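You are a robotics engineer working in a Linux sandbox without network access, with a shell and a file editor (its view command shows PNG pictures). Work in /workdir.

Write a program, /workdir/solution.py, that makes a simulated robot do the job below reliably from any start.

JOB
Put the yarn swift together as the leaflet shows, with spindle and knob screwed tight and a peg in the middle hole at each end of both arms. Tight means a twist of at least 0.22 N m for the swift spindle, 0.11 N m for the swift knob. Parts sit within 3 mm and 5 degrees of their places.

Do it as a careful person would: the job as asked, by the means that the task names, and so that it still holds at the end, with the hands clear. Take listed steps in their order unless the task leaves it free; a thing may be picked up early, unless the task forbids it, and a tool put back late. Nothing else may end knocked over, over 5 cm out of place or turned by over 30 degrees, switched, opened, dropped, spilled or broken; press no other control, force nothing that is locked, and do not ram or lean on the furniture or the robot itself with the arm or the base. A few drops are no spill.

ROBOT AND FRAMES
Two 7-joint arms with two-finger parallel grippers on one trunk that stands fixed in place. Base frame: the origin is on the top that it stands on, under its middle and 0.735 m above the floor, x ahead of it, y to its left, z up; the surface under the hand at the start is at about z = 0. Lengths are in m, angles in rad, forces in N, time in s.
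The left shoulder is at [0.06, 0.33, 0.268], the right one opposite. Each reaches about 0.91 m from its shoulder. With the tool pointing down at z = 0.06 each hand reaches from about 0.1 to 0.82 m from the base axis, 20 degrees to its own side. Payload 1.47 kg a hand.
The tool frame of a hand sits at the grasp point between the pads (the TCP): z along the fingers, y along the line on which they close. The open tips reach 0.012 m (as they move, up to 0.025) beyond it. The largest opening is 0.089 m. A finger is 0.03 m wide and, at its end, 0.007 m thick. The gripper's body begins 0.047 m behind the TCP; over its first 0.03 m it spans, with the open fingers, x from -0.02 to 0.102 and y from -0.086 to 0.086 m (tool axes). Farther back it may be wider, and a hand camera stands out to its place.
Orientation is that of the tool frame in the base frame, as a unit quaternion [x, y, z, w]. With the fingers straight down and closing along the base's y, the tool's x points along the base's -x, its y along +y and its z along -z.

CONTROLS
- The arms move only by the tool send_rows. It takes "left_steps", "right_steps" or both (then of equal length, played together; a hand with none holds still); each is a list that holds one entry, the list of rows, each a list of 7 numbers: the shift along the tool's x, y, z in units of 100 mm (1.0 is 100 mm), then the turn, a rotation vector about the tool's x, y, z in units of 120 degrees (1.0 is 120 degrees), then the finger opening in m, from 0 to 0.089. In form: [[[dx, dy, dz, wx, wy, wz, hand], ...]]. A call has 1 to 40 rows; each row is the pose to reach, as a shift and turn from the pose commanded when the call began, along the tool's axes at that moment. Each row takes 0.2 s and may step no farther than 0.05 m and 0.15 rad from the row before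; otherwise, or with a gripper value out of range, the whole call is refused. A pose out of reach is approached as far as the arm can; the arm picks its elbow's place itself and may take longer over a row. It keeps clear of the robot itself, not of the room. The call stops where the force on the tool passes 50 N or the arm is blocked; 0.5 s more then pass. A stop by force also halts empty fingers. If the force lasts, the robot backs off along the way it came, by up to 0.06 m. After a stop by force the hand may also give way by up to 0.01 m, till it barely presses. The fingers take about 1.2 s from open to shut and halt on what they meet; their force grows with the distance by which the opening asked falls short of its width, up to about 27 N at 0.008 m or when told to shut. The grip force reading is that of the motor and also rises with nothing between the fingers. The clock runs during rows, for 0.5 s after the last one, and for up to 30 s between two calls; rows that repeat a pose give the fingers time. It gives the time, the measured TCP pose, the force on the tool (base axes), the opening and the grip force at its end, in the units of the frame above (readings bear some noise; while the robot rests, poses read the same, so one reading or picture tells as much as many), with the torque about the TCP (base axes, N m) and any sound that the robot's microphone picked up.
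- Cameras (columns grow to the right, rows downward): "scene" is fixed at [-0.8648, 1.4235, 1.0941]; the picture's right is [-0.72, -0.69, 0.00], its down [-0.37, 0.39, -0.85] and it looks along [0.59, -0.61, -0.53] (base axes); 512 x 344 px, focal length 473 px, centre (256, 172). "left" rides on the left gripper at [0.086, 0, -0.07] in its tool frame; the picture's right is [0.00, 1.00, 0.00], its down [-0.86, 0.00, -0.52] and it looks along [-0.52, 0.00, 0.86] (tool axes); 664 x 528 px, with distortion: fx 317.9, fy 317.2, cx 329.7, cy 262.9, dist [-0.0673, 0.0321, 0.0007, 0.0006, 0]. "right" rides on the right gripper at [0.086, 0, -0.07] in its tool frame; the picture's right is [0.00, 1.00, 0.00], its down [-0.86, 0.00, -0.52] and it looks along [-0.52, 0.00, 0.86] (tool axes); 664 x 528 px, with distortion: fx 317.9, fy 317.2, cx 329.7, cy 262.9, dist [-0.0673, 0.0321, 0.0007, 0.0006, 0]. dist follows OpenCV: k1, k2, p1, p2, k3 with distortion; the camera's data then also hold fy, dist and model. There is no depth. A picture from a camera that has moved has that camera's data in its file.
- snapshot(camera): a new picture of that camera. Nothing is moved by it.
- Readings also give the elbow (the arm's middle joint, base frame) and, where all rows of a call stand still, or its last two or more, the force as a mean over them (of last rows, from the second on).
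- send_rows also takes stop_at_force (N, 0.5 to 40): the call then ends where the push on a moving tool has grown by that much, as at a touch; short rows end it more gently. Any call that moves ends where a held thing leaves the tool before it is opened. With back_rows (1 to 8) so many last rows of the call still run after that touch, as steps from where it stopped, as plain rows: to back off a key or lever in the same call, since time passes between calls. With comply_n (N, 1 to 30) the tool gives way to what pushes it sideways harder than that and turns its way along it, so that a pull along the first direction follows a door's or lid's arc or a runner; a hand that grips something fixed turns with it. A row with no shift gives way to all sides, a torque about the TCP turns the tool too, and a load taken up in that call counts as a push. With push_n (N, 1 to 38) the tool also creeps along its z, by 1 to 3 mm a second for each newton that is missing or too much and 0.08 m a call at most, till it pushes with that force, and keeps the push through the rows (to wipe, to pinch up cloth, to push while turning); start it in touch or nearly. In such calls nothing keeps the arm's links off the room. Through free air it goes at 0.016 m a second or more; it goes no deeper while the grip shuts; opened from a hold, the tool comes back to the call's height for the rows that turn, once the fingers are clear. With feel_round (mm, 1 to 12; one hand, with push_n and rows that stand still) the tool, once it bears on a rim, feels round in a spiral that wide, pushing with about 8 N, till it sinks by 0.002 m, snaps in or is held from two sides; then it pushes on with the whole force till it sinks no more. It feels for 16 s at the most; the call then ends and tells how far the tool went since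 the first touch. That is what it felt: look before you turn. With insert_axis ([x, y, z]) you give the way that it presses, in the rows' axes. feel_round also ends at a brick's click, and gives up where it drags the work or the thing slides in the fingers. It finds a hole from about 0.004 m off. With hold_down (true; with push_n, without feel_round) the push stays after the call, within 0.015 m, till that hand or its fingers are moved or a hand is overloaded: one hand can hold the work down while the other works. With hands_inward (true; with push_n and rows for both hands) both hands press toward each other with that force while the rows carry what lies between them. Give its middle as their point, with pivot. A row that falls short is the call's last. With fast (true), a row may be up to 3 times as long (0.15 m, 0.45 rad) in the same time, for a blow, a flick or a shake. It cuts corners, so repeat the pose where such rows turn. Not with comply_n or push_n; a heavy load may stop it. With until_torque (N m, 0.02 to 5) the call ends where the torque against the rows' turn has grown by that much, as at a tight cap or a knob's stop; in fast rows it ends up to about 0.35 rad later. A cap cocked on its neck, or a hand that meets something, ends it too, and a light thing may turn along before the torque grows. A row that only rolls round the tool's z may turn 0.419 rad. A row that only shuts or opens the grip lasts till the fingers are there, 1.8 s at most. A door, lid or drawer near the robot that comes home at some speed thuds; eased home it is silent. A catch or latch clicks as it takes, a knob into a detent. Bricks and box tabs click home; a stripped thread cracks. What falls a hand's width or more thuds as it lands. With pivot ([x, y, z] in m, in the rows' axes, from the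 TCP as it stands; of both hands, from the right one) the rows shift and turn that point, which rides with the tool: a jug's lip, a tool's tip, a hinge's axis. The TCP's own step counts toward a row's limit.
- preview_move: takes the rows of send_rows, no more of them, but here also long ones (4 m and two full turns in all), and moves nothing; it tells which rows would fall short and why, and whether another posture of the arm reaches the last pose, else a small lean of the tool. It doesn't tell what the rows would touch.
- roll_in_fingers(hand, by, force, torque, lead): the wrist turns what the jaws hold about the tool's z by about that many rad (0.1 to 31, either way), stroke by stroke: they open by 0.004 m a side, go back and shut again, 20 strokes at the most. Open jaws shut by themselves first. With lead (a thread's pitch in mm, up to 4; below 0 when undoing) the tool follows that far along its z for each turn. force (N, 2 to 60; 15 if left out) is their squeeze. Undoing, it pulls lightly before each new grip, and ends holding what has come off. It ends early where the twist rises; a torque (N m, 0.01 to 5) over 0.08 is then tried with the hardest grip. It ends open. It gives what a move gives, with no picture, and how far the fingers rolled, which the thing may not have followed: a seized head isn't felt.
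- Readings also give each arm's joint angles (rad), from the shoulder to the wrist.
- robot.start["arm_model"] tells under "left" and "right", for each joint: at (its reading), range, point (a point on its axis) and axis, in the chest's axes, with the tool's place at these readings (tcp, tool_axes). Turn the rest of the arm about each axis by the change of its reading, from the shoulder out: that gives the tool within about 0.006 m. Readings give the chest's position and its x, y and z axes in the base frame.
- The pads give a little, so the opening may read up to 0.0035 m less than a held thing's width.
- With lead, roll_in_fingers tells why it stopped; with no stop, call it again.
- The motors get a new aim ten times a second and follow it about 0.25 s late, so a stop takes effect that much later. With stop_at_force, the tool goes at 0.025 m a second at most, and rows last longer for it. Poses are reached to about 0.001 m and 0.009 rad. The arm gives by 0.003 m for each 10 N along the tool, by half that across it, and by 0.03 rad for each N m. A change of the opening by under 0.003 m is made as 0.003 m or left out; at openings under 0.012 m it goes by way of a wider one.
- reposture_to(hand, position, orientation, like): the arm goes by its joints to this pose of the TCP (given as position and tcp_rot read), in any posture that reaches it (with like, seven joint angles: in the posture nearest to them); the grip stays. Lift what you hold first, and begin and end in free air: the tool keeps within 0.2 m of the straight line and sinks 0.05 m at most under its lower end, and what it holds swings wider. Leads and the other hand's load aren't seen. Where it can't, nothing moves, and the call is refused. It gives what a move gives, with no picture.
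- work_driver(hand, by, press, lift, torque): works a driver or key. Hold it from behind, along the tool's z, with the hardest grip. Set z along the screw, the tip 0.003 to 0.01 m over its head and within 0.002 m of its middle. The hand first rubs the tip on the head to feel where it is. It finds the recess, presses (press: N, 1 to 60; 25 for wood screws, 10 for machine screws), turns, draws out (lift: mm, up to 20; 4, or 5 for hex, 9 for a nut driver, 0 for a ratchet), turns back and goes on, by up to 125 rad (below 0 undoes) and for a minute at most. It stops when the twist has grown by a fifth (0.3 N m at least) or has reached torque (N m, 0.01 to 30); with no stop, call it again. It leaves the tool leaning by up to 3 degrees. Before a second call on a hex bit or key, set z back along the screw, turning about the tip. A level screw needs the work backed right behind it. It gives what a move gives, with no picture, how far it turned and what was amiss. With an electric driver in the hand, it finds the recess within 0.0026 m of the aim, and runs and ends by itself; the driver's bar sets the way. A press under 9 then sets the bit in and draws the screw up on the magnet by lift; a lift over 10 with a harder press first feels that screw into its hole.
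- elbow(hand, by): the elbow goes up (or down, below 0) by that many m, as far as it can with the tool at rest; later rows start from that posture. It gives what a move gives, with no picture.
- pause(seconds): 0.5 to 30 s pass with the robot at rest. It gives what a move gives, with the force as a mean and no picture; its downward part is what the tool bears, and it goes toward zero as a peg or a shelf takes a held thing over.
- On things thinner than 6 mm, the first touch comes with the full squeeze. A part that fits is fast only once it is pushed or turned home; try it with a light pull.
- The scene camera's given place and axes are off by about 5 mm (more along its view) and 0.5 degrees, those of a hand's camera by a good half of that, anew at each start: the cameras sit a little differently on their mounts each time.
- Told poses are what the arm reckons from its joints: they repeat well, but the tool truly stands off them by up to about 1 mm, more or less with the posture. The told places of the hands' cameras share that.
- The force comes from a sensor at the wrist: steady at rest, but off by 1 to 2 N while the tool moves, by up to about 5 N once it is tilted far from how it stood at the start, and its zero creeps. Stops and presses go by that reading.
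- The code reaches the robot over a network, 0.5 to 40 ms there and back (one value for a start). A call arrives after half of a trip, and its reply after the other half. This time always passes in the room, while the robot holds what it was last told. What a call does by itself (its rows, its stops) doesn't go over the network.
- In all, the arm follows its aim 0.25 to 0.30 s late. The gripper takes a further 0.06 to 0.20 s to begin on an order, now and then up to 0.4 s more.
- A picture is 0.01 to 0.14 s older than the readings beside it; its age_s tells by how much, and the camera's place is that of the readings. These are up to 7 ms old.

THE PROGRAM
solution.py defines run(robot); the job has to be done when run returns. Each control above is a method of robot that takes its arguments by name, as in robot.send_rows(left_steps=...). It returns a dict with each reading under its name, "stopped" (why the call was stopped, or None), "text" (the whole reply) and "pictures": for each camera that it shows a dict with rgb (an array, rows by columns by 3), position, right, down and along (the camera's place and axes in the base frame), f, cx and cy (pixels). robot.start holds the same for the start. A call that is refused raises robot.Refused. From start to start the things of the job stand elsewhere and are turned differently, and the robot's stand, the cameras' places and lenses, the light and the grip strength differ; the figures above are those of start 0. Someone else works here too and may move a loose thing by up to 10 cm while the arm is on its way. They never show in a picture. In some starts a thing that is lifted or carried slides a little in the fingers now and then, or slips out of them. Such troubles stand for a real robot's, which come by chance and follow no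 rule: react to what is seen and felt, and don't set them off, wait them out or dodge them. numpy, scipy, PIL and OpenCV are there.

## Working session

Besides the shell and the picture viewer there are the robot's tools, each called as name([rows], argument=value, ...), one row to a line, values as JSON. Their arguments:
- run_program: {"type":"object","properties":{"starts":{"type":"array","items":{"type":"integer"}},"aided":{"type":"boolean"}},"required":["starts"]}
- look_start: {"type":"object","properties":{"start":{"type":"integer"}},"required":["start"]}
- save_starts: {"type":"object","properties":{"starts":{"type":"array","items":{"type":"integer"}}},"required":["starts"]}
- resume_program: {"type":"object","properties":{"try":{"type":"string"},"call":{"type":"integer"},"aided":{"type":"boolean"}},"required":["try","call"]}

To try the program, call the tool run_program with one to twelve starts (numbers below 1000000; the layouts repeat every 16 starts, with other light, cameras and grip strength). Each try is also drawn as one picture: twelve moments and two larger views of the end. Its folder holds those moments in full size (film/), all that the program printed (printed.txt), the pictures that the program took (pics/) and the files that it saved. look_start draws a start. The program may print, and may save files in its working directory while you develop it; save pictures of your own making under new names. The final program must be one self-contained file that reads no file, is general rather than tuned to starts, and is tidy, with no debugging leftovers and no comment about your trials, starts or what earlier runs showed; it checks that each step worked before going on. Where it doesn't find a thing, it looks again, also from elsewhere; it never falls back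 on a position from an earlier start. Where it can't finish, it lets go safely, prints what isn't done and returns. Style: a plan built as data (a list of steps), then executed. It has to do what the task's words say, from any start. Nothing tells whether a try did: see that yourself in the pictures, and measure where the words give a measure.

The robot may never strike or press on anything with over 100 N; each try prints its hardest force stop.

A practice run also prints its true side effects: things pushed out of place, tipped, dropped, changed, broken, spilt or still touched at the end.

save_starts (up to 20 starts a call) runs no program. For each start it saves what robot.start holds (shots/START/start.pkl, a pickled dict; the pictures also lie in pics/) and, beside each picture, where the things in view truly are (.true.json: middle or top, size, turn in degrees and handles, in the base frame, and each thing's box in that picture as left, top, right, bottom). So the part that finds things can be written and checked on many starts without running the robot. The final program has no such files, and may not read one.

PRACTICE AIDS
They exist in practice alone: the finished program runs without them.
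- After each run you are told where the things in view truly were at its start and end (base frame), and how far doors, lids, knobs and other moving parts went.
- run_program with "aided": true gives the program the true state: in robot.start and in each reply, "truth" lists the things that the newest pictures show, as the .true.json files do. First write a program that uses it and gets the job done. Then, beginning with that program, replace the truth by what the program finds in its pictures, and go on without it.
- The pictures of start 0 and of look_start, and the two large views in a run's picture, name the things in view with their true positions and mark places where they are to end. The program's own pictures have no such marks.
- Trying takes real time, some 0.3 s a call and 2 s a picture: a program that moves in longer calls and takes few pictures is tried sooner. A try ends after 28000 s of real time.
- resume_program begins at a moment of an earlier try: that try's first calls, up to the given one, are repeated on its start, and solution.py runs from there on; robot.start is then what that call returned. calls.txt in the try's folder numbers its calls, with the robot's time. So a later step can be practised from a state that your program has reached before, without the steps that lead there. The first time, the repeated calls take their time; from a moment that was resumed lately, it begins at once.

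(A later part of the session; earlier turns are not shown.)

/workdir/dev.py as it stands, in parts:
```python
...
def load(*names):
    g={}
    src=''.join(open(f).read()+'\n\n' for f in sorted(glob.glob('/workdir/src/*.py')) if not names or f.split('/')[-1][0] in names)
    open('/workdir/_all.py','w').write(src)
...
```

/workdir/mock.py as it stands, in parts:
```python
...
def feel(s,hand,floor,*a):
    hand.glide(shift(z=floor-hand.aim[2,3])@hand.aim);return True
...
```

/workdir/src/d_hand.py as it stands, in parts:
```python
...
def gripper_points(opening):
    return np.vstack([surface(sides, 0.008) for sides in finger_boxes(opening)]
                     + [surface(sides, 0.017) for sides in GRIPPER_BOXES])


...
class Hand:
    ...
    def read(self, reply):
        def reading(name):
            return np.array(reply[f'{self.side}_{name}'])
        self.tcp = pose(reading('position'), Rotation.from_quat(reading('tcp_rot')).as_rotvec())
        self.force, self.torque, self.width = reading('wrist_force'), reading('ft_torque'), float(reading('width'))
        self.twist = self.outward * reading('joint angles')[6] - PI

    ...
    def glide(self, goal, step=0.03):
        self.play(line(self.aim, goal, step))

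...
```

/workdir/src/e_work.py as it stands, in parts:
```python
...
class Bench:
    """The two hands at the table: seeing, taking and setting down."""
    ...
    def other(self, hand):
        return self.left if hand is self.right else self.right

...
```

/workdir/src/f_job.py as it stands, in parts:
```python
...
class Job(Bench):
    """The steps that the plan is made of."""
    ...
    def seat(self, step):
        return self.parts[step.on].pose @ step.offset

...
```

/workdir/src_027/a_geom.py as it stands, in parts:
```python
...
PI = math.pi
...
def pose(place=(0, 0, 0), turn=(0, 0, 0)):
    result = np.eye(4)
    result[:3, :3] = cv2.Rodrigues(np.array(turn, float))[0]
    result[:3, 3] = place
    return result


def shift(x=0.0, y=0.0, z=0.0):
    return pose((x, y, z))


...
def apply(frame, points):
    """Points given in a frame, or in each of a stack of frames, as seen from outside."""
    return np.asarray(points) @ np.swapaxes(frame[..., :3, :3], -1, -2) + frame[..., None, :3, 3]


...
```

```bash
cd /workdir && cat src/b_see.py; cat mock.py; cat mk.py; cat shim.py; cat tr.sh
```

```text
# ---------------------------------------------------------------- pictures

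SHOULDERS = {'left': np.array([0.06, 0.33, 0.268]), 'right': np.array([0.06, -0.33, 0.268])}
# The robot's own pieces on the table, as convex solids: the arms' bases and the mast between them.
STANDS = [*(lathe((radius, 0), (radius, top)) + shoulder * (1, 1, 0)
            for shoulder in SHOULDERS.values() for radius, top in ((0.062, 0.012), (0.049, 0.5))),
          lathe((0.047, 0), (0.04, 0.06)), box((-0.13, 0.07), (-0.025, 0.025), (0.09, 0.105)),
          lathe((0.018, 0.1), (0.018, 0.5)) - (0.007, 0, 0)]


def finger_reach(opening):
    """How far the finger tips stand beyond the TCP."""
    return float(np.interp(opening, (0.03, 0.04, 0.05, 0.07, 0.089), (0.025, 0.024, 0.0229, 0.0186, 0.0121)))


def finger_boxes(opening):
    """The fingers and their links in the tool's frame, as (xs, ys, zs)."""
    inner, tip = opening / 2, finger_reach(opening)
    pieces = ((0.015, 0.007, 0.0, 0.02), (0.015, 0.013, 0.018, 0.04), (0.018, 0.024, 0.036, 0.06),
              (0.018, 0.045, 0.055, 0.085))
    return [((-wide, wide), (side * inner, side * (inner + thick)), (tip - end, tip - start))
            for side in (-1, 1) for wide, thick, start, end in pieces]


class View:
    """A picture of a hand camera.  mount is that camera's correction: a shift and a turn in its own axes."""

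    def __init__(self, picture, mount, tcp, opening):
        self.image = cv2.GaussianBlur(picture['rgb'].astype(np.float32), (0, 0), 0.7)
        axes = np.column_stack([picture['right'], picture['down'], picture['along']])
        self.told = pose(picture['position'], Rotation.from_matrix(axes).as_rotvec())
        self.focal = np.array([picture['f'], picture.get('fy', picture['f'])])
        self.centre = np.array([picture['cx'], picture['cy']])
        self.distortion = picture.get('dist', (0, 0, 0, 0, 0))
        self.mount, self.tcp, self.opening = mount, tcp, opening
        self.refresh()

    def refresh(self):
        """Take up the present correction, and mask what the gripper hides."""
        self.camera = self.told @ pose(self.mount[:3], self.mount[3:])
        self.free = np.ones(self.image.shape[:2], np.uint8)
        for piece in finger_boxes(self.opening):
            self.paint(self.free, apply(self.tcp, box(*piece)), 0)
        self.free[-50:] = 0
        self.free = cv2.erode(self.free, np.ones((5, 5), np.uint8), borderValue=0)

    def paint(self, image, corners, value):
        if self.depth(corners).min() > 0.005:
            cv2.fillConvexPoly(image, cv2.convexHull(self.project(corners).round().astype(np.int32)), value)

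    def depth(self, points):
        return (points - self.camera[:3, 3]) @ self.camera[:3, 2]

    def rays(self, points):
        local = (points - self.camera[:3, 3]) @ self.camera[:3, :3]
        return local[..., :2] / np.maximum(local[..., 2:], 0.005)

    def project(self, points):
        k1, k2, p1, p2, k3 = self.distortion
        x, y = np.moveaxis(self.rays(points), -1, 0)
        r = np.minimum(x * x + y * y, 2.5)
        gain = 1 + r * (k1 + r * (k2 + r * k3))
        bent = [x * gain + 2 * p1 * x * y + p2 * (r + 2 * x * x), y * gain + 2 * p2 * x * y + p1 * (r + 2 * y * y)]
        return np.stack(bent, -1) * self.focal + self.centre

    def sample(self, image, pixels):
        """Values of an image at a 2-d array of pixel places; 0 outside it."""
        return cv2.remap(image, pixels.clip(-9, 9999).astype(np.float32), None, cv2.INTER_LINEAR)

    def shows(self, pixels):
        return self.sample(self.free, pixels) > 0


# ---------------------------------------------------------------- fitting outlines

FLAT = (0.01, 0.01, 0.0003, 0.002, 0.002, 0.2)      # how far a pose may be off: x, y, z and turns about them
LEANING = (0.01, 0.01, 0.004, 0.3, 0.3, 0.2)
STANDING = (0.01, 0.01, 0.0003, 0.3, 0.3, 0.2)
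LEVEL = (0.005, 0.005, 1e-6, 1e-6, 1e-6, 0.05)
ROCKING = (0.002, 0.002, 0.0003, 0.01, 0.03, 0.02)
IN_PLACE = (0.003, 0.003, 0.0003, 0.04, 0.04, 0.04)
BETWEEN_FINGERS = (0.003, 0.003, 0.0005, 0.005, 0.005, 0.03)
IN_FINGERS = (0.002, 0.001, 0.0005, 0.01, 0.05, 0.01)    # along and about the tool's axes
SLIDING = (0.006, 0.001, 0.004, 0.02, 0.2, 0.02)
MOUNT_SLACK = (0.003, 0.003, 0.005, 0.006, 0.006, 0.006)
PICTURE_DRIFT = 1.0                                 # pixels


class Silhouette:
    """The outline of a convex solid in a view."""

    def __init__(self, view, corners, paint):
        rays = view.rays(corners)
        order = cv2.convexHull((rays * 1000).astype(np.float32), returnPoints=False).ravel()
        sides = np.roll(rays[order], -1, 0) - rays[order]
        self.corners, self.paint, self.top = corners[order], paint, corners[:, 2].max()
        self.depths = np.maximum(view.depth(self.corners), 0.005)
        self.lengths = norm(sides, axis=1) + 1e-12
        self.normals = np.column_stack([sides[:, 1], -sides[:, 0]]) / self.lengths[:, None]
        self.offsets = (rays[order] * self.normals).sum(1)

    def points(self, spacing):
        """Points of the solid, evenly spread along the outline, and its outward normals there."""
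        ends = np.concatenate([[0], np.cumsum(np.minimum(self.lengths, 3))])
        along = np.arange(spacing / 2, ends[-1], spacing)
        side = np.searchsorted(ends, along) - 1
        following = (side + 1) % len(self.corners)
        share = (along - ends[side]) / np.diff(ends)[side]
        near, far = (1 - share) / self.depths[side], share / self.depths[following]
        share = (far / (near + far))[:, None]
        return self.corners[side] * (1 - share) + self.corners[following] * share, self.normals[side]

    def covers(self, rays):
        return (rays @ self.normals.T - self.offsets).max(1) < 0


def silhouettes(view, part):
    return [Silhouette(view, apply(part.pose, corners), paint) for corners, paint in part.shape.solids]


BORDER, CREASE, FAINT = 0, -1, -2       # labels of outline points; k > 0 is the rim of the kth bore


def outline(view, part, own, foreign):
    """Where a part should show edges: points, outward normals, paints and labels."""
    shape, pixel, to_part = part.shape, 1 / view.focal[0], inv(part.pose)
    facing = np.sign(apply(to_part, [view.camera[:3, 3]])[0, 2])
    pieces = []
    for solid, (corners, paint) in zip(own, shape.solids):
        covers = [each for each in own if each is not solid] + foreign
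        pieces.append((solid, 4 * pixel, FAINT if paint == 'steel' else BORDER, covers, None))
        if paint != 'steel' and shape is not BOARD:
            face = corners[facing * corners[:, 2] > (facing * corners[:, 2]).max() - 0.0015]
            pieces.append((Silhouette(view, apply(part.pose, face), 'crease'), 4 * pixel,
                           CREASE if shape.length else FAINT, covers, solid))
    for label, (x, z, radius) in enumerate(shape.bores, 1):
        rim = Silhouette(view, apply(part.pose, circle(radius, z, x)), 'bore')
        pieces.append((rim, rim.lengths.sum() / 16, label, foreign, None))
    found = []
    for piece, spacing, label, covers, within in pieces:
        points, normals = piece.points(spacing)
        if len(points):
            keep = view.shows(view.project(points)[None])[0] & (view.depth(points) > 0.02)
            rays, out = view.rays(points), 1.5 * pixel * normals
            for cover in covers:
                keep &= ~(cover.covers(rays + out) & (cover.paint == piece.paint))
                keep &= ~((cover.covers(rays + out) | cover.covers(rays - out)) & (cover.top > points[:, 2] + 0.001))
            if within is not None:
                keep &= within.covers(rays + 2 * out)
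            if shape.length and shape is not BOARD:     # a bar's lower edges are lost in its shadow
                keep &= np.abs(apply(to_part, points)[:, 2] - shape.height * (facing < 0)) > 0.001
            count = keep.sum()
            found.append((points[keep], normals[keep], np.tile(PAINTS[piece.paint], (count, 1, 1)),
                          np.full(count, label), np.full(count, piece.paint in ('bore', 'crease'))))
    return [np.concatenate(column) for column in zip(*found)]


def find_edges(view, pixels, normals, paints, by_brightness, reach):
    """Offset and strength of the likeliest edge along each normal, within reach pixels."""
    steps = np.arange(-reach - 2, reach + 2.01, 0.5)
    lines = pixels[:, None] + steps[None, :, None] * normals[:, None]
    across = (normals[:, ::-1] * (-1, 1))[:, None]
    colour = sum(view.sample(view.image, lines + k * across) for k in (-1.2, 0, 1.2)) / 3
    slope = np.einsum('nsc,npc->nsp', colour[:, :-2] - colour[:, 2:], paints).max(2)
    free = view.shows(lines)
    peak = free[:, :-2] & free[:, 2:] & (slope >= np.roll(slope, 1, 1)) & (slope > np.roll(slope, -1, 1))
    peak[:, [0, -1]] = False
    index, steps = np.arange(1, len(steps) - 1), steps[1:-1]
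    inner, outer = (colour[:, (index + k).clip(0, len(index) + 1)] + 4 for k in (-3, 3))
    light_in, light_out = inner.sum(2, keepdims=True), outer.sum(2, keepdims=True)
    change = norm(inner / light_in - outer / light_out, axis=2) + 0.08 * np.abs(np.log(light_in / light_out))[..., 0]
    score = np.where(by_brightness[:, None], slope, change * np.sqrt((slope / 12).clip(0, 1)))
    best = (score * peak * np.exp(-0.6 * (steps / reach) ** 2)).argmax(1).clip(1, len(steps) - 2)
    rows = np.arange(len(best))
    before, at, after = (slope[rows, best + k] for k in (-1, 0, 1))
    offset = steps[best] + (0.25 * (before - after) / np.minimum(before - 2 * at + after, -1e-6)).clip(-0.3, 0.3)
    return offset, at * peak[rows, best]


@dataclass
class Fit:
    parts: list         # at their fitted poses
    marks: np.ndarray   # per outline point: view, part, label, whether on an edge, whether red just inside

    def share(self, view=None, part=None, label=None):
        """The share of the chosen outline points that lie on an edge."""
        marks = self.marks[(self.marks[:, 2] != FAINT) | (self.marks[:, 3] > 0)]
        for column, wanted in enumerate((view, part, label)):
            if wanted is not None:
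                marks = marks[marks[:, column] == wanted]
        return marks[:, 3].sum() / max(len(marks), 12)

    @property
    def quality(self):
        """From 0 to 1: how well the first part fits, by its edges, its middle hole and its colour."""
        shape, own = self.parts[0].shape, self.marks[(self.marks[:, 1] == 0) & (self.marks[:, 2] == BORDER)]
        edges = (self.share(part=0) + max((self.share(view, 0) for view in set(own[:, 0])), default=0)) / 2
        red = own[:, 4].sum() / max(len(own), 1)
        plausible = red > 0.3 if shape.solids[0][1] == 'red' else red < 0.6
        return (0.6 * edges + 0.4 * self.share(part=0, label=1) if shape.bores else edges) * (1 if plausible else 0.5)

    @property
    def pose(self):
        return self.parts[0].pose


def fit(parts, views, slack, frame=None, swing=0.0, reach=8, others=(), mount=None):
    """Move the parts as one body, about the frame's origin and axes, till their outlines lie on the views' edges.

    The swift's arms may also swing singly about the frame's z.  Others only hide things.  A given mount is fitted as well.
    The unknowns are: the body's pose, the swings, a small drift of each picture, and the mount.
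    """
    frame = parts[0].pose if frame is None else frame
    local = [inv(frame) @ part.pose for part in parts]
    swings = [max(swing * (part.shape in ARMS), 1e-7) for part in parts]
    drifts = [PICTURE_DRIFT if len(views) > 1 else 1e-3] * 2 * len(views)
    slack = np.concatenate([slack, swings, drifts, MOUNT_SLACK if mount is not None else []])
    state = np.concatenate([np.zeros(6 + len(swings) + len(drifts)), mount if mount is not None else []])
    drift = state[6 + len(swings):][:len(drifts)].reshape(-1, 2)
    hiding = [[solid for other in others for solid in silhouettes(view, other)] for view in views]

    def moved():
        body = frame @ pose(state[:3], state[3:6])
        return body, [part.at(body @ about(z=state[6 + k]) @ local[k]) for k, part in enumerate(parts)]

    marks = np.zeros((0, 5), int)
    for span in [r for r in (20, 14, 11, 8, 6, 4) if r <= reach] + [3, 2, 2]:
        body, now = moved()
        rows, edges, labels, reds = [], [], [], []
        for v, view in enumerate(views):
            solids = [silhouettes(view, part) for part in now]
            for k, part in enumerate(now):
                foreign = hiding[v] + [solid for j, group in enumerate(solids) if j != k for solid in group]
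                edge = outline(view, part, solids[k], foreign)
                if not edge or len(edge[0]) < 3:
                    continue
                points, normals, paints, label, by_brightness = edge
                pixels = view.project(points)
                pull = ((view.project(points + 1e-5 * np.eye(3)[:, None]) - pixels) * normals).sum(2).T / 1e-5
                twist = np.cross(points - body[:3, 3], pull) @ body[:3, :3]
                row = [pull @ frame[:3, :3], twist, twist[:, 2:] * (np.arange(len(parts)) == k),
                       np.kron(np.arange(len(views)) == v, normals)]
                if mount is not None:
                    axes = view.camera[:3, :3]
                    row += [-pull @ axes, -np.cross(points - view.camera[:3, 3], pull) @ axes]
                rows.append(np.hstack(row))
                edges.append(find_edges(view, pixels + drift[v], normals, paints, by_brightness, span))
                labels += [(v, k, each) for each in label]
                inside = view.sample(view.image, (pixels + drift[v] - 2.5 * normals)[None])[0] + 3
                reds += list(inside[:, 0] > 1.35 * inside[:, 1])
        if not rows:
            break
        rows, (offset, strength) = np.vstack(rows), np.hstack(edges)
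        step = np.zeros(len(state))
        for round_ in range(6):
            scale = max(0.6, span / (1 + round_) / 1.5)
            weight = ((strength - 2) / 8).clip(0, 1) / (1 + ((offset - rows @ step) / scale) ** 2) ** 2 / (2 * scale) ** 2
            step = np.linalg.solve(rows.T @ (rows * weight[:, None]) + np.diag(slack ** -2.0),
                                   rows.T @ (weight * offset) - state / slack ** 2)
        state += step
        marks = np.column_stack([labels, (np.abs(offset - rows @ step) < 1.3) & (strength > 4), reds])
        if mount is not None:
            mount[:] = state[-6:]
            for view in views:
                view.refresh()
    return Fit(moved()[1], marks)
"""kinematic dry run of the plan on the 16 layouts, without pictures"""
from dev import *
import _all,json,traceback
V=int(__import__('os').environ.get('V',0))
def layout(s):
    T={}
    for cam in ['scene','left','right']:
        for x in json.load(open(f'shots/{s}/pics/000_{cam}.true.json'))['things']: T[(x['name'],tuple(x['centre']))]=x
    t=list(T.values());g=lambda k:[x for x in t if k in x['name']]
    bx,by,_=g('board')[0]['centre'];P={'board':pose((bx,by,0),(0,0,-PI/2)),'lower foot':pose((bx,by,.009),(0,0,PI/2)),'block':pose((bx-.09,by+.25,.009)),'rack':pose((bx,by-.332,.009),(0,0,PI/2))}
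    def at(x,h,tl=0):
        return pose(x['centre'],(0,-np.radians(x['tilt']) if tl else 0,0))@about(z=np.radians(x['yaw']))@shift(z=-h/2)
    for k in range(4): P[f'peg {k+1}']=pose((bx,by-.26-.048*k,.027))
    for x in g('swift arm'): P['upper arm' if x['tilt']>90 else 'lower arm']=at(x,.018)
    P['upper foot']=at(g('upper swift')[0],.022) if g('upper swift') else pose((bx-.06,by+.42,.009),(0,0,1.3))
    P['knob']=at(g('knob')[0],.024,1) if g('knob') else pose((bx-.095,by-.3,.009))
    r=[at(x,.008,1) for x in g('ring')]+[pose((bx-.12,by+.33,.009)),pose((bx-.1,by+.4,.009))]
    P['lower ring'],P['upper ring']=r[:2]
    x=g('spindle')[0] if g('spindle') else dict(centre=[bx-.08,by+.12,.026],yaw=0)
    P['spindle']=pose(x['centre'],(0,0,np.radians(x['yaw']+90+(0 if s%2 else 180))))@about(y=PI/2)@shift(z=-.026) if 0 else pose(x['centre'],(0,0,np.radians(x['yaw'])))@about(y=PI/2)@shift(z=-.026)
    return P
class Mock:
    class Refused(Exception): pass
    def __init__(s,k):
        s.start=pickle.load(open(f'shots/{k}/start.pkl','rb'));s.r=dict(s.start);s.t=0;s.n=0;s.strokes=0;s.job=None;s.target=None
    def preview_move(s,**kw): return {'text':'every row is in reach'}
    def send_rows(s,**kw):
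        side='left' if 'left_steps' in kw else 'right';rows=np.array(kw[side+'_steps'][0]);h=getattr(s.job,side);assert 1<=len(rows)<=40
        last=np.zeros(7);tw=h.twist;stopped=None
        if kw.get('until_torque',0)>0.2: stopped='torque'
        elif kw.get('push_n')==7:
            s.strokes+=1
            if s.strokes%7==0: stopped='torque'
        if kw.get('stop_at_force')==2: stopped='force'
        for r in rows:
            d,a=apart(pose(last[:3]*.1,last[3:6]*2*PI/3),pose(r[:3]*.1,r[3:6]*2*PI/3));pure=norm((r-last)[:5])<1e-6
            assert d<=.05 and a<=(.419 if pure else .15),('row too long',d,a);last=r
            T=h.aim@pose(r[:3]*.1,r[3:6]*2*PI/3);tw=h.polar(T,tw)[3];assert -2*PI+.1<tw<-.1 or s.n<6,('twist',tw)
        s.t+=len(rows)*.2+.5;s.n+=1
        s.r[side+'_position']=T[:3,3];s.r[side+'_tcp_rot']=Rotation.from_matrix(T[:3,:3]).as_quat();j=list(s.r[side+'_joint angles']);j[6]=(tw+PI)*h.outward;s.r[side+'_joint angles']=j
        w=rows[-1,6]
        if w==0:
            if h.opening==0 and h.width<0.036 and h.width>0.01 and getattr(h,'shut',0): w=h.width
            else:
                tip=apply(T,[(0,0,.02)])[0];w=min(s.job.scene.known(),key=lambda p:np.abs(apply(inv(p.pose),[tip])[0]-apply(inv(p.pose),[tip])[0].clip(p.shape.corners.min(0),p.shape.corners.max(0))).sum()+(p.shape is RACK)).shape.width
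            h.shut=1
        else: h.shut=0
        s.r[side+'_width']=w;s.r['stopped']=stopped;return dict(s.r)
class FF(Fit):
    quality=1.0
    def share(s,*a,**k): return 1.0
Fit.share=FF.share
_all.fit=lambda parts,*a,**k:FF(parts,None)
_all.measure=lambda part,*a,**k:FF([part.at(part.pose)],None)
Hand.look=lambda s:None
def feel(s,hand,floor,*a):
    hand.glide(shift(z=floor-hand.aim[2,3])@hand.aim);return True
for x in _all.PLAN:
    if x.enter is Job.feel_in: x.enter=feel
Job.feel_in=feel
def stock(s,step):
    s.left.robot.job=s;s.scene.board=Part('board',BOARD,P['board'])
    for n,p in s.parts.items(): p.pose=P.get(n)
    s.parts['lower foot'].base=s.scene.board;s.home=P['lower foot']
_all.PLAN[0].action=stock
cg=Bench.take
def cg2(s,part,*a):
    t0=time.time();g=cg(s,part,*a);pl=g.hand.polar(g.tcp)
    out.append('%s:%s%s%s%s'%(part.name.replace('lower ','l').replace('upper ','u'),g.hand.side[0].upper(),'' if g.direct else '*','/%.1f'%norm(pl[4:]) if norm(pl[4:])>.1 else '','' if time.time()-t0<3 else '(%.0fs)'%(time.time()-t0)))
    if V: print(part.name,g.hand.side,pl,g.opening,g.direct)
    return g
Bench.take=cg2
for k in map(int,sys.argv[1:]) if sys.argv[1:] else range(16):
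    P=layout(k);R=Mock(k);out=[];t0=time.time()
    try: _all.run(R)
    except Exception: traceback.print_exc()
    print(k,' '.join(out),'| %d calls %.0fs cpu %.0f'%(R.n,R.t,time.time()-t0),flush=True)
"""mk.py final | mk.py [from=RUN:STEP] [stop=N] [x=FILE]"""
import sys,glob,base64,pickle
A=dict(a.split('=') if '=' in a else (a,1) for a in sys.argv[1:])
src='\n\n\n'.join(open(f).read().strip('\n') for f in sorted(glob.glob('/workdir/src/*.py')))+'\n'
if 'final' not in A:
    state,call,step='',0,0
    if 'from' in A:
        run,k=A['from'].split(':');raw=open(f'/workdir/runs/{run}/state_{k}.pkl','rb').read();d=pickle.loads(raw)
        state,call,step=base64.b64encode(raw).decode(),d['call'],int(A.get('step',d['step'] if isinstance(d['step'],int) else 99))
        print('resume',run,'call',call,'step',step)
    src+=f"\nRESUME_STATE={state!r}\nRESUME_CALL={call}\nRESUME_STEP={step}\nSTOP_STEP={int(A.get('stop',99))}\n"+open('/workdir/shim.py').read()
    if 'x' in A: src+='\n'+open(A['x']).read()
compile(src,'solution.py','exec');open('/workdir/solution.py','w').write(src)


# ================================================================ DEV SHIM
import pickle, base64, time, traceback, os
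np.set_printoptions(precision=4, suppress=True, linewidth=200)
_LOG = open('log.txt', 'w')
def log(*a):
    print(*a, file=_LOG, flush=True)
def _p(T):
    if T is None: return 'None'
    e = Rotation.from_matrix(T[:3, :3]).as_euler('ZYX', degrees=True)
    return '(%.1f %.1f %.1f y%.1f t%.1f)' % (*(T[:3, 3] * 1000), e[0], np.degrees(tilt(T)))
class _Robot:
    def __init__(s, robot):
        s._r = robot; s.start = robot.start; s.Refused = robot.Refused; s.n = RESUME_CALL; s.shots = []; s.truth = robot.start.get('truth'); s.t = 0
    def __getattr__(s, name):
        def f(**kw):
            r = getattr(s._r, name)(**kw)
            s.n += 1
            if name == 'preview_move':
                if not r['text'].startswith('every'): log('      preview:', r['text'][:240])
                return r
            s.t = r.get('time', s.t)
            if r.get('truth'): s.truth = r['truth']
            if name != 'snapshot':
                side = kw.get('hand') or ('left' if 'left_steps' in kw else 'right')
                o = {k: v for k, v in kw.items() if 'steps' not in k}
                ex = ' | '.join(l for l in r['text'].split('\n') if not l.startswith(('left_', 'right_', 'chest', 'time', 'left joints', 'right joints', 'truth')))
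                ex = ex.replace("the force on the tool changed by as much as was asked; the commanded pose now lies on the row's line, as far along as the tool got", 'TOUCH').replace('the torque grew by the amount asked; the commanded pose is now the measured one', 'TORQUE')
                log('      #%d %.0fs %s %s n%d %s' % (s.n, s.t, name[:4], side[0], len(kw.get(side + '_steps', [[]])[0]), o or ''), np.round(np.array(r[side + '_position']) * 1000, 1), 'w%.1f' % (r[side + '_width'] * 1000),
                    'F', np.round(r[side + '_wrist_force'], 1), 'T', np.round(r[side + '_ft_torque'], 2), ex[:260])
            else:
                s.last = r
            return r
        return f
def _snap(): return {p.name: (p.pose, p.base and p.base.name) for p in JOB.parts.values()}
_look = Hand.look
def _dev_look(s):
    v = _look(s); R = s.robot; pic = dict(R.last['pictures'][s.side])
    pic['rgb'] = cv2.imencode('.jpg', pic['rgb'], [cv2.IMWRITE_JPEG_QUALITY, 97, cv2.IMWRITE_JPEG_SAMPLING_FACTOR, cv2.IMWRITE_JPEG_SAMPLING_FACTOR_444])[1]
    R.shots.append(dict(call=R.n, side=s.side, pic=pic, tcp=s.tcp, w=s.width, mount=s.mount.copy(), truth=R.last.get('truth'), grip=s.grip, load=s.load and s.load.name,
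                        before=_snap()))
    log('      #%d shot %d %s' % (R.n, len(R.shots) - 1, s.side)); return v
Hand.look = _dev_look
def terr(part):
    T = JOB.left.robot.truth
    if not T or part.pose is None: return ''
    key = {'lower foot': 'lower swift foot', 'upper foot': 'upper swift foot'}.get(part.name, [w for w in part.name.split() if w not in ('lower', 'upper')][0])
    T = [x for x in T if key in x['name'] and ('arm' not in part.name or (x['tilt'] > 90) == ('upper' in part.name))]
    if not T: return ''
    c = part.shape.corners; mid = apply(part.pose, [(c.min(0) + c.max(0)) / 2])[0]
    x = min(T, key=lambda x: norm(x['centre'] - mid)); return 'err %s true %s y%.0f t%d' % (np.round((mid - x['centre']) * 1000, 1), x['centre'], x['yaw'], x['tilt'])
def truth(*keys):
    for x in JOB.left.robot.truth or []:
        if any(k in x['name'] for k in keys): log('   T', x['name'], x['centre'], x['yaw'], x['tilt'])
def _after(cls, name, text):
    f = getattr(cls, name, None)
    if f is None: return
    def g(s, *a, **k):
        t0 = time.process_time()
        try: r = f(s, *a, **k)
        except Setback as e:
            log('  !', name, e); raise
        if name in ('locate', 'sight_load', 'sight_swift', 'close_on') and JOB.left.robot.shots: JOB.left.robot.shots[-1]['after'] = _snap()
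        try: tx = text(s, r, *a, **k)
        except Exception as e: tx = repr(e)
        log('   ', name, tx, '%.1fs' % (time.process_time() - t0)); return r
    g.__name__ = name
    setattr(cls, name, g)
_fit = fit
FITS = []
def fit(*a, **k):
    global LAST
    LAST = _fit(*a, **k); FITS.append(LAST); del FITS[:-60]
    if a[2] is ROCKING:
        h = next(h for h in JOB.hands if h.load); tip = apply(h.load.pose, [(0, 0, -0.016)])[0]; t = apply(inv(LAST.pose), [tip])[0]; e = np.sign(t[0])
        log('    rock sh%.2f hole z %.2f  tip radial %.2f tang %.2f depth %.2f' % (LAST.share(), 1000 * apply(LAST.pose, [(e * 0.145, 0, 0.018)])[0, 2], 1000 * (e * t[0] - 0.145), 1000 * e * t[1], 1000 * (0.018 - t[2])))
    return LAST
def chosen(part):
    return next((f for f in FITS[::-1] if any(p.pose is part.pose for p in f.parts)), LAST)
_after(Scene, 'search', lambda s, r, p, *a, **k: (p.name, r and ('q%.2f' % r.quality, _p(r.pose), terr(r.parts[0]))))
_after(Bench, 'calibrate', lambda s, r, h, *a: (h.side, np.round(h.mount * 1000, 1).tolist(), 'q%.2f' % LAST.quality))
_after(Bench, 'locate', lambda s, r, p, h: (p.name, 'q%.2f' % chosen(p).quality, _p(p.pose), terr(p)))
_after(Bench, 'close_on', lambda s, r, h, p, t: (p.name, 'sh%.2f' % LAST.share(), _p(LAST.pose), terr(LAST.parts[0]), 'grip', _p(h.grip)))
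_after(Bench, 'sight_load', lambda s, r, h, v: ('sh%.2f q%.2f' % (chosen(h.load).share(), chosen(h.load).quality), 'grip', _p(h.grip), terr(h.load)))
def _sw(s, r, *a):
    L = chosen(s.parts['lower foot'])
    return ('sh%.2f' % L.share(), [(p.name, '%.2f' % L.share(part=k), _p(p.pose)) for k, p in enumerate(L.parts) if p.shape.length and p.name != 'upper foot'], terr(L.parts[0]))
_after(Bench, 'sight_swift', _sw)
_after(Bench, 'first_in_reach', lambda s, r, o, what, *a: '%s: %s %s c%.2f %s %s' % (what, r.hand.side[0].upper(), np.round(r.hand.polar(r.tcp), 2).tolist(), r.cost, r.opening or '', '' if r.direct or not r.part else 'INDIRECT'))
for _n in ('feel_in', 'catch_thread', 'steer_in', 'enter_peg'):
    _after(Job, _n, lambda s, r, h, st, f: (r, 'over floor %.1f' % (((h.load.pose - s.seat(st))[2, 3] - st.rest) * 1000), 'free', np.round(f, 1)))
_after(Bench, 'in_place', lambda s, r, p, v: (p.name, bool(r), 'sh%.2f' % LAST.share(), 'd%.1f' % (1000 * apart(LAST.pose, p.pose)[0]), _p(LAST.pose), terr(LAST.parts[0])))
_after(Job, 'steady', lambda s, r: r.side)
_after(Job, 'hold_peg', lambda s, r, h, p: (h.side, h.force.round(1)))
ALL_STEPS = list(PLAN)
for _s in PLAN: _s.enter = getattr(Job, _s.enter.__name__)
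_after(Bench, 'set_down', lambda s, r, h: '')
_init = Job.__init__
def _dev_init(s, robot, *a):
    global JOB
    _init(s, robot, *a); JOB = s
    if RESUME_STATE:
        st = pickle.loads(base64.b64decode(RESUME_STATE))
        s.scene.board = Part('board', BOARD, st['board']); s.home = st.get('home', st['parts']['lower foot'][0])
        for n, (T, m, *_) in st['parts'].items():
            if m is True: m = next((x.on for x in ALL_STEPS if x.part == n), 'board')
            if n in s.parts: s.parts[n].pose, s.parts[n].base = T, s.parts.get(m, s.scene.board) if m else None
        for h, d in zip(s.hands, st['hands']):
            h.__dict__.update(d); h.load = h.load and s.parts[h.load]
Job.__init__ = _dev_init
def checkpoint(k):
    s = JOB; n = s.left.robot.n
    if s.scene.board is not None:
        pickle.dump(dict(call=n, step=k, home=s.home, board=s.scene.board.pose, parts=_snap(),
                         hands=[dict(mount=h.mount, aim=h.aim, opening=h.opening, grip=h.grip, taken_at=h.taken_at, load=h.load and h.load.name) for h in s.hands]), open('state_%s.pkl' % k, 'wb'))
    log('=== STEP', k, 'call', n)
SEEN = []
def dump(): pickle.dump(JOB.left.robot.shots, open('shots.pkl', 'wb'))
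def _wrap_step(k, st):
    act = st.action
    def a(job, step):
        checkpoint(k if k not in SEEN else '%dr%d' % (k, SEEN.count(k))); SEEN.append(k); log('===', act.__name__, step.part)
        try: act(job, step)
        except Setback as e:
            log('  !!', e); dump(); raise
        for p in job.mounted(): log('      M', p.name, _p(p.pose), terr(p))
        dump()
    a.__name__ = act.__name__; a.__doc__ = act.__doc__
    st.action = a
_run = run
def run(robot):
    R = _Robot(robot)
    for k, st in enumerate(PLAN): _wrap_step(k, st)
    del PLAN[STOP_STEP:]
    n = len(PLAN)
    del PLAN[:RESUME_STEP]
    t0 = time.process_time()
    try:
        _run(R); checkpoint(n)
        if 'experiment' in globals(): experiment(JOB)
    except Exception:
        log(traceback.format_exc()); print(traceback.format_exc()[-700:])
    finally:
        pickle.dump(R.shots, open('shots.pkl', 'wb'))
        print('calls', R.n, 'shots', len(R.shots), 'sim %.0f cpu %.0f' % (R.t, time.process_time() - t0))
grep -E "TRIAL|rock|steer_in|   W|!|in_place|Error|thud|stopped" runs/$1/log.txt | sed 's/  */ /g; s/, /,/g; s/rock sh//; s/hole z//; s/tip radial/r/; s/tang/t/; s/depth/d/; s/#.*heard/heard/; s/#.*stopped in/stopped in/' | cut -c1-150 | awk '/TRIAL/{printf "\n"} {printf "%s;", $0}'
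```

```bash
cd /workdir && python - <<'E'
s=open('mock.py').read()
s=s.replace("'lower foot':pose((bx,by,.009),(0,0,PI/2))","'lower foot':pose((bx,by,.009),(0,0,-PI/2))")
a=s.index("def feel(s,hand");b=s.index("def stock")
s=s[:a]+'''def feel(s,hand,step,*a):
    floor=(hand.tcp-hand.load.pose+s.seat(step))[2,3]+step.rest
    hand.glide(shift(z=floor-hand.aim[2,3])@hand.aim)
    o=s.other(hand)
    if o.opening==0:
        A=apply(hand.tcp,gripper_points(0.03));B=apply(o.tcp,gripper_points(0.03))
        from scipy.spatial import cKDTree
        out.append('[%s gap %.0f]'%(o.side[0].upper(),1000*cKDTree(A).query(B)[0].min()))
    return True
for x in _all.PLAN:
    if x.enter is Job.feel_in: x.enter=feel
Job.feel_in=Job.steer_in=feel
'''+s[b:]
s=s.replace("cg=Bench.take","cg=Bench.pick").replace("Bench.take=cg2","Bench.pick=cg2")
open('mock.py','w').write(s)
E
cat dev.py; time python mock.py
```

```text
import sys,pickle,glob,time
import numpy as np
def load(*names):
    g={}
    src=''.join(open(f).read()+'\n\n' for f in sorted(glob.glob('/workdir/src/*.py')) if not names or f.split('/')[-1][0] in names)
    open('/workdir/_all.py','w').write(src)
load()
from _all import *
np.set_printoptions(precision=4,suppress=True,linewidth=170)
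def ypr(T): return Rotation.from_matrix(T[:3,:3]).as_euler('ZYX',degrees=True)
def view_of(s,mount):
    if 'tcp' in s: T=s['tcp']
    else: T=np.eye(4);T[:3,:3]=s['R'];T[:3,3]=s['p']
    return View(s['pic'],mount,T,s['w'])
def draw(view,parts,scale=1,others=(),gamma=1.0):
    im=(255*(view.image.clip(0,255)/255)**gamma).astype(np.uint8)
    e=(view.free^cv2.erode(view.free,np.ones((3,3),np.uint8))).astype(bool);im[e]=(0,255,255)
    im=cv2.resize(im,None,fx=scale,fy=scale,interpolation=cv2.INTER_CUBIC)
    S=[silhouettes(view,p) for p in parts]
    for k,p in enumerate(parts):
        o=outline(view,p,S[k],[s for j,g in enumerate(S) if j!=k for s in g]+[s for q in others for s in silhouettes(view,q)])
        if o:
            for u in view.project(o[0]): cv2.circle(im,tuple(((u+0.5)*scale-0.5).round().astype(int)),0 if scale<2 else 1,(0,0,255) if p.shape is not BOARD else (255,0,255),-1)
    return im
def crop(view,parts,at,r=60,k=4,**kw):
    u,v=view.project(np.array(at)).round().astype(int);im=draw(view,parts,k,**kw);u=min(max(u,r),664-r);v=min(max(v,r),528-r)
    return im[(v-r)*k:(v+r)*k,(u-r)*k:(u+r)*k]
def sheet(ims,out='/workdir/pics/a.png',cols=3,scale=1):
    from PIL import Image
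    h=max(i.shape[0] for i in ims);w=max(i.shape[1] for i in ims);W=np.zeros((h*((len(ims)+cols-1)//cols),w*cols,3),np.uint8)
    for k,i in enumerate(ims): W[h*(k//cols):h*(k//cols)+i.shape[0],w*(k%cols):w*(k%cols)+i.shape[1]]=i
    if scale!=1: W=cv2.resize(W,None,fx=scale,fy=scale,interpolation=cv2.INTER_AREA)
    Image.fromarray(W).save(out)
The swift is put together.
0 ufoot:L spindle:L/0.4 lring:L larm:L uarm:R uring:L knob:L peg 1:L(5s) peg 2:R [L gap 170] peg 3:L/0.3 peg 4:L [R gap 114] | 285 calls 692s cpu 24
The swift is put together.
1 ufoot:L spindle:L/0.4 lring:L/0.3 larm:L uarm:R uring:L*/0.6 uring:L knob:R peg 1:R(4s) peg 2:R [L gap 110] peg 3:R peg 4:R [L gap 144] | 295 calls 690s cpu 23
The swift is put together.
2 ufoot:R spindle:L/0.3 lring:L larm:L uarm:R uring:L knob:L peg 1:L(5s) peg 2:R [L gap 170] peg 3:L/0.3 peg 4:L [R gap 114] | 283 calls 685s cpu 23
The swift is put together.
3 ufoot:L spindle:L/0.4 lring:L/0.3 larm:L uarm:R uring:L*/0.7 uring:L knob:R peg 1:R(4s) peg 2:R [L gap 110] peg 3:R peg 4:R [L gap 144] | 297 calls 700s cpu 23
The swift is put together.
4 ufoot:L spindle:L/0.4 lring:L/0.3 larm:L uarm:R uring:L/0.3 knob:L peg 1:L(4s) peg 2:R [L gap 123] peg 3:R peg 4:R [L gap 124] | 288 calls 685s cpu 22
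The swift is put together.
5 ufoot:L spindle:L/0.4 lring:L larm:L uarm:R uring:L/0.3 knob:R peg 1:R(4s) peg 2:R [L gap 110] peg 3:R peg 4:R [L gap 144] | 284 calls 665s cpu 22
The swift is put together.
6 ufoot:L spindle:L/0.4 lring:L(4s) larm:L uarm:R uring:L/0.3 knob:R peg 1:L(7s) peg 2:R(4s) [L gap 123] peg 3:R(4s) peg 4:R [L gap 124] | 294 calls 700s cpu 35
The swift is put together.
7 ufoot:L spindle:L/0.4 lring:L/0.3(3s) larm:L uarm:L uring:L/0.3 knob:L*/0.2 knob:L peg 1:L(5s) peg 2:R [L gap 123] peg 3:R peg 4:R [L gap 149] | 299 calls 720s cpu 26
The swift is put together.
8 ufoot:L spindle:L/0.4 lring:L larm:L uarm:L uring:L knob:L peg 1:L(5s) peg 2:R [L gap 144] peg 3:R peg 4:L [R gap 149] | 282 calls 672s cpu 24
The swift is put together.
9 ufoot:L spindle:L*/0.4 spindle:L/0.4 lring:L/0.3 larm:L uarm:L uring:L* uring:L knob:R peg 1:L(5s) peg 2:R [L gap 144] peg 3:R peg 4:L [R gap 149] | 308 calls 737s cpu 22
The swift is put together.
10 ufoot:R spindle:L/0.4 lring:L larm:L uarm:L uring:L knob:L peg 1:L(3s) peg 2:R [L gap 170] peg 3:R peg 4:L [R gap 151] | 277 calls 667s cpu 17
The swift is put together.
11 ufoot:L spindle:L/0.4 lring:L larm:L uarm:L uring:L knob:L peg 1:L(3s) peg 2:R [L gap 170] peg 3:R peg 4:L [R gap 151] | 274 calls 651s cpu 16
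The swift is put together.
12 ufoot:L spindle:L/0.4 lring:L/0.3 larm:L uarm:R uring:L*/0.3 uring:L knob:R*/0.3 knob:R peg 1:R peg 2:R [L gap 110] peg 3:R peg 4:R [L gap 150] | 299 calls 703s cpu 17
The swift is put together.
13 ufoot:L spindle:L/0.4 lring:L/0.3 larm:L uarm:R uring:L/0.3 knob:L*/0.2 knob:R peg 1:R peg 2:R [L gap 110] peg 3:R peg 4:R [L gap 105] | 303 calls 719s cpu 19
The swift is put together.
14 ufoot:L spindle:L/0.4 lring:L larm:L uarm:L uring:L knob:L peg 1:L(3s) peg 2:R [L gap 170] peg 3:R peg 4:L [R gap 151] | 275 calls 648s cpu 16
The swift is put together.
15 spindle:R/0.4 ufoot:R spindle:L/0.4 lring:L/0.3 larm:L uarm:R uring:L*/0.6 uring:L knob:R* knob:R peg 1:R peg 2:R [L gap 110] peg 3:R peg 4:R [L gap 144] | 320 calls 752s cpu 19
real	5m49.249s
user	5m43.728s
sys	0m4.585s
```

```bash
cd /workdir && python mk.py && cp -r src src_032 && tail -3 solution.py
```

```text
    finally:
        pickle.dump(R.shots, open('shots.pkl', 'wb'))
        print('calls', R.n, 'shots', len(R.shots), 'sim %.0f cpu %.0f' % (R.t, time.process_time() - t0))
```

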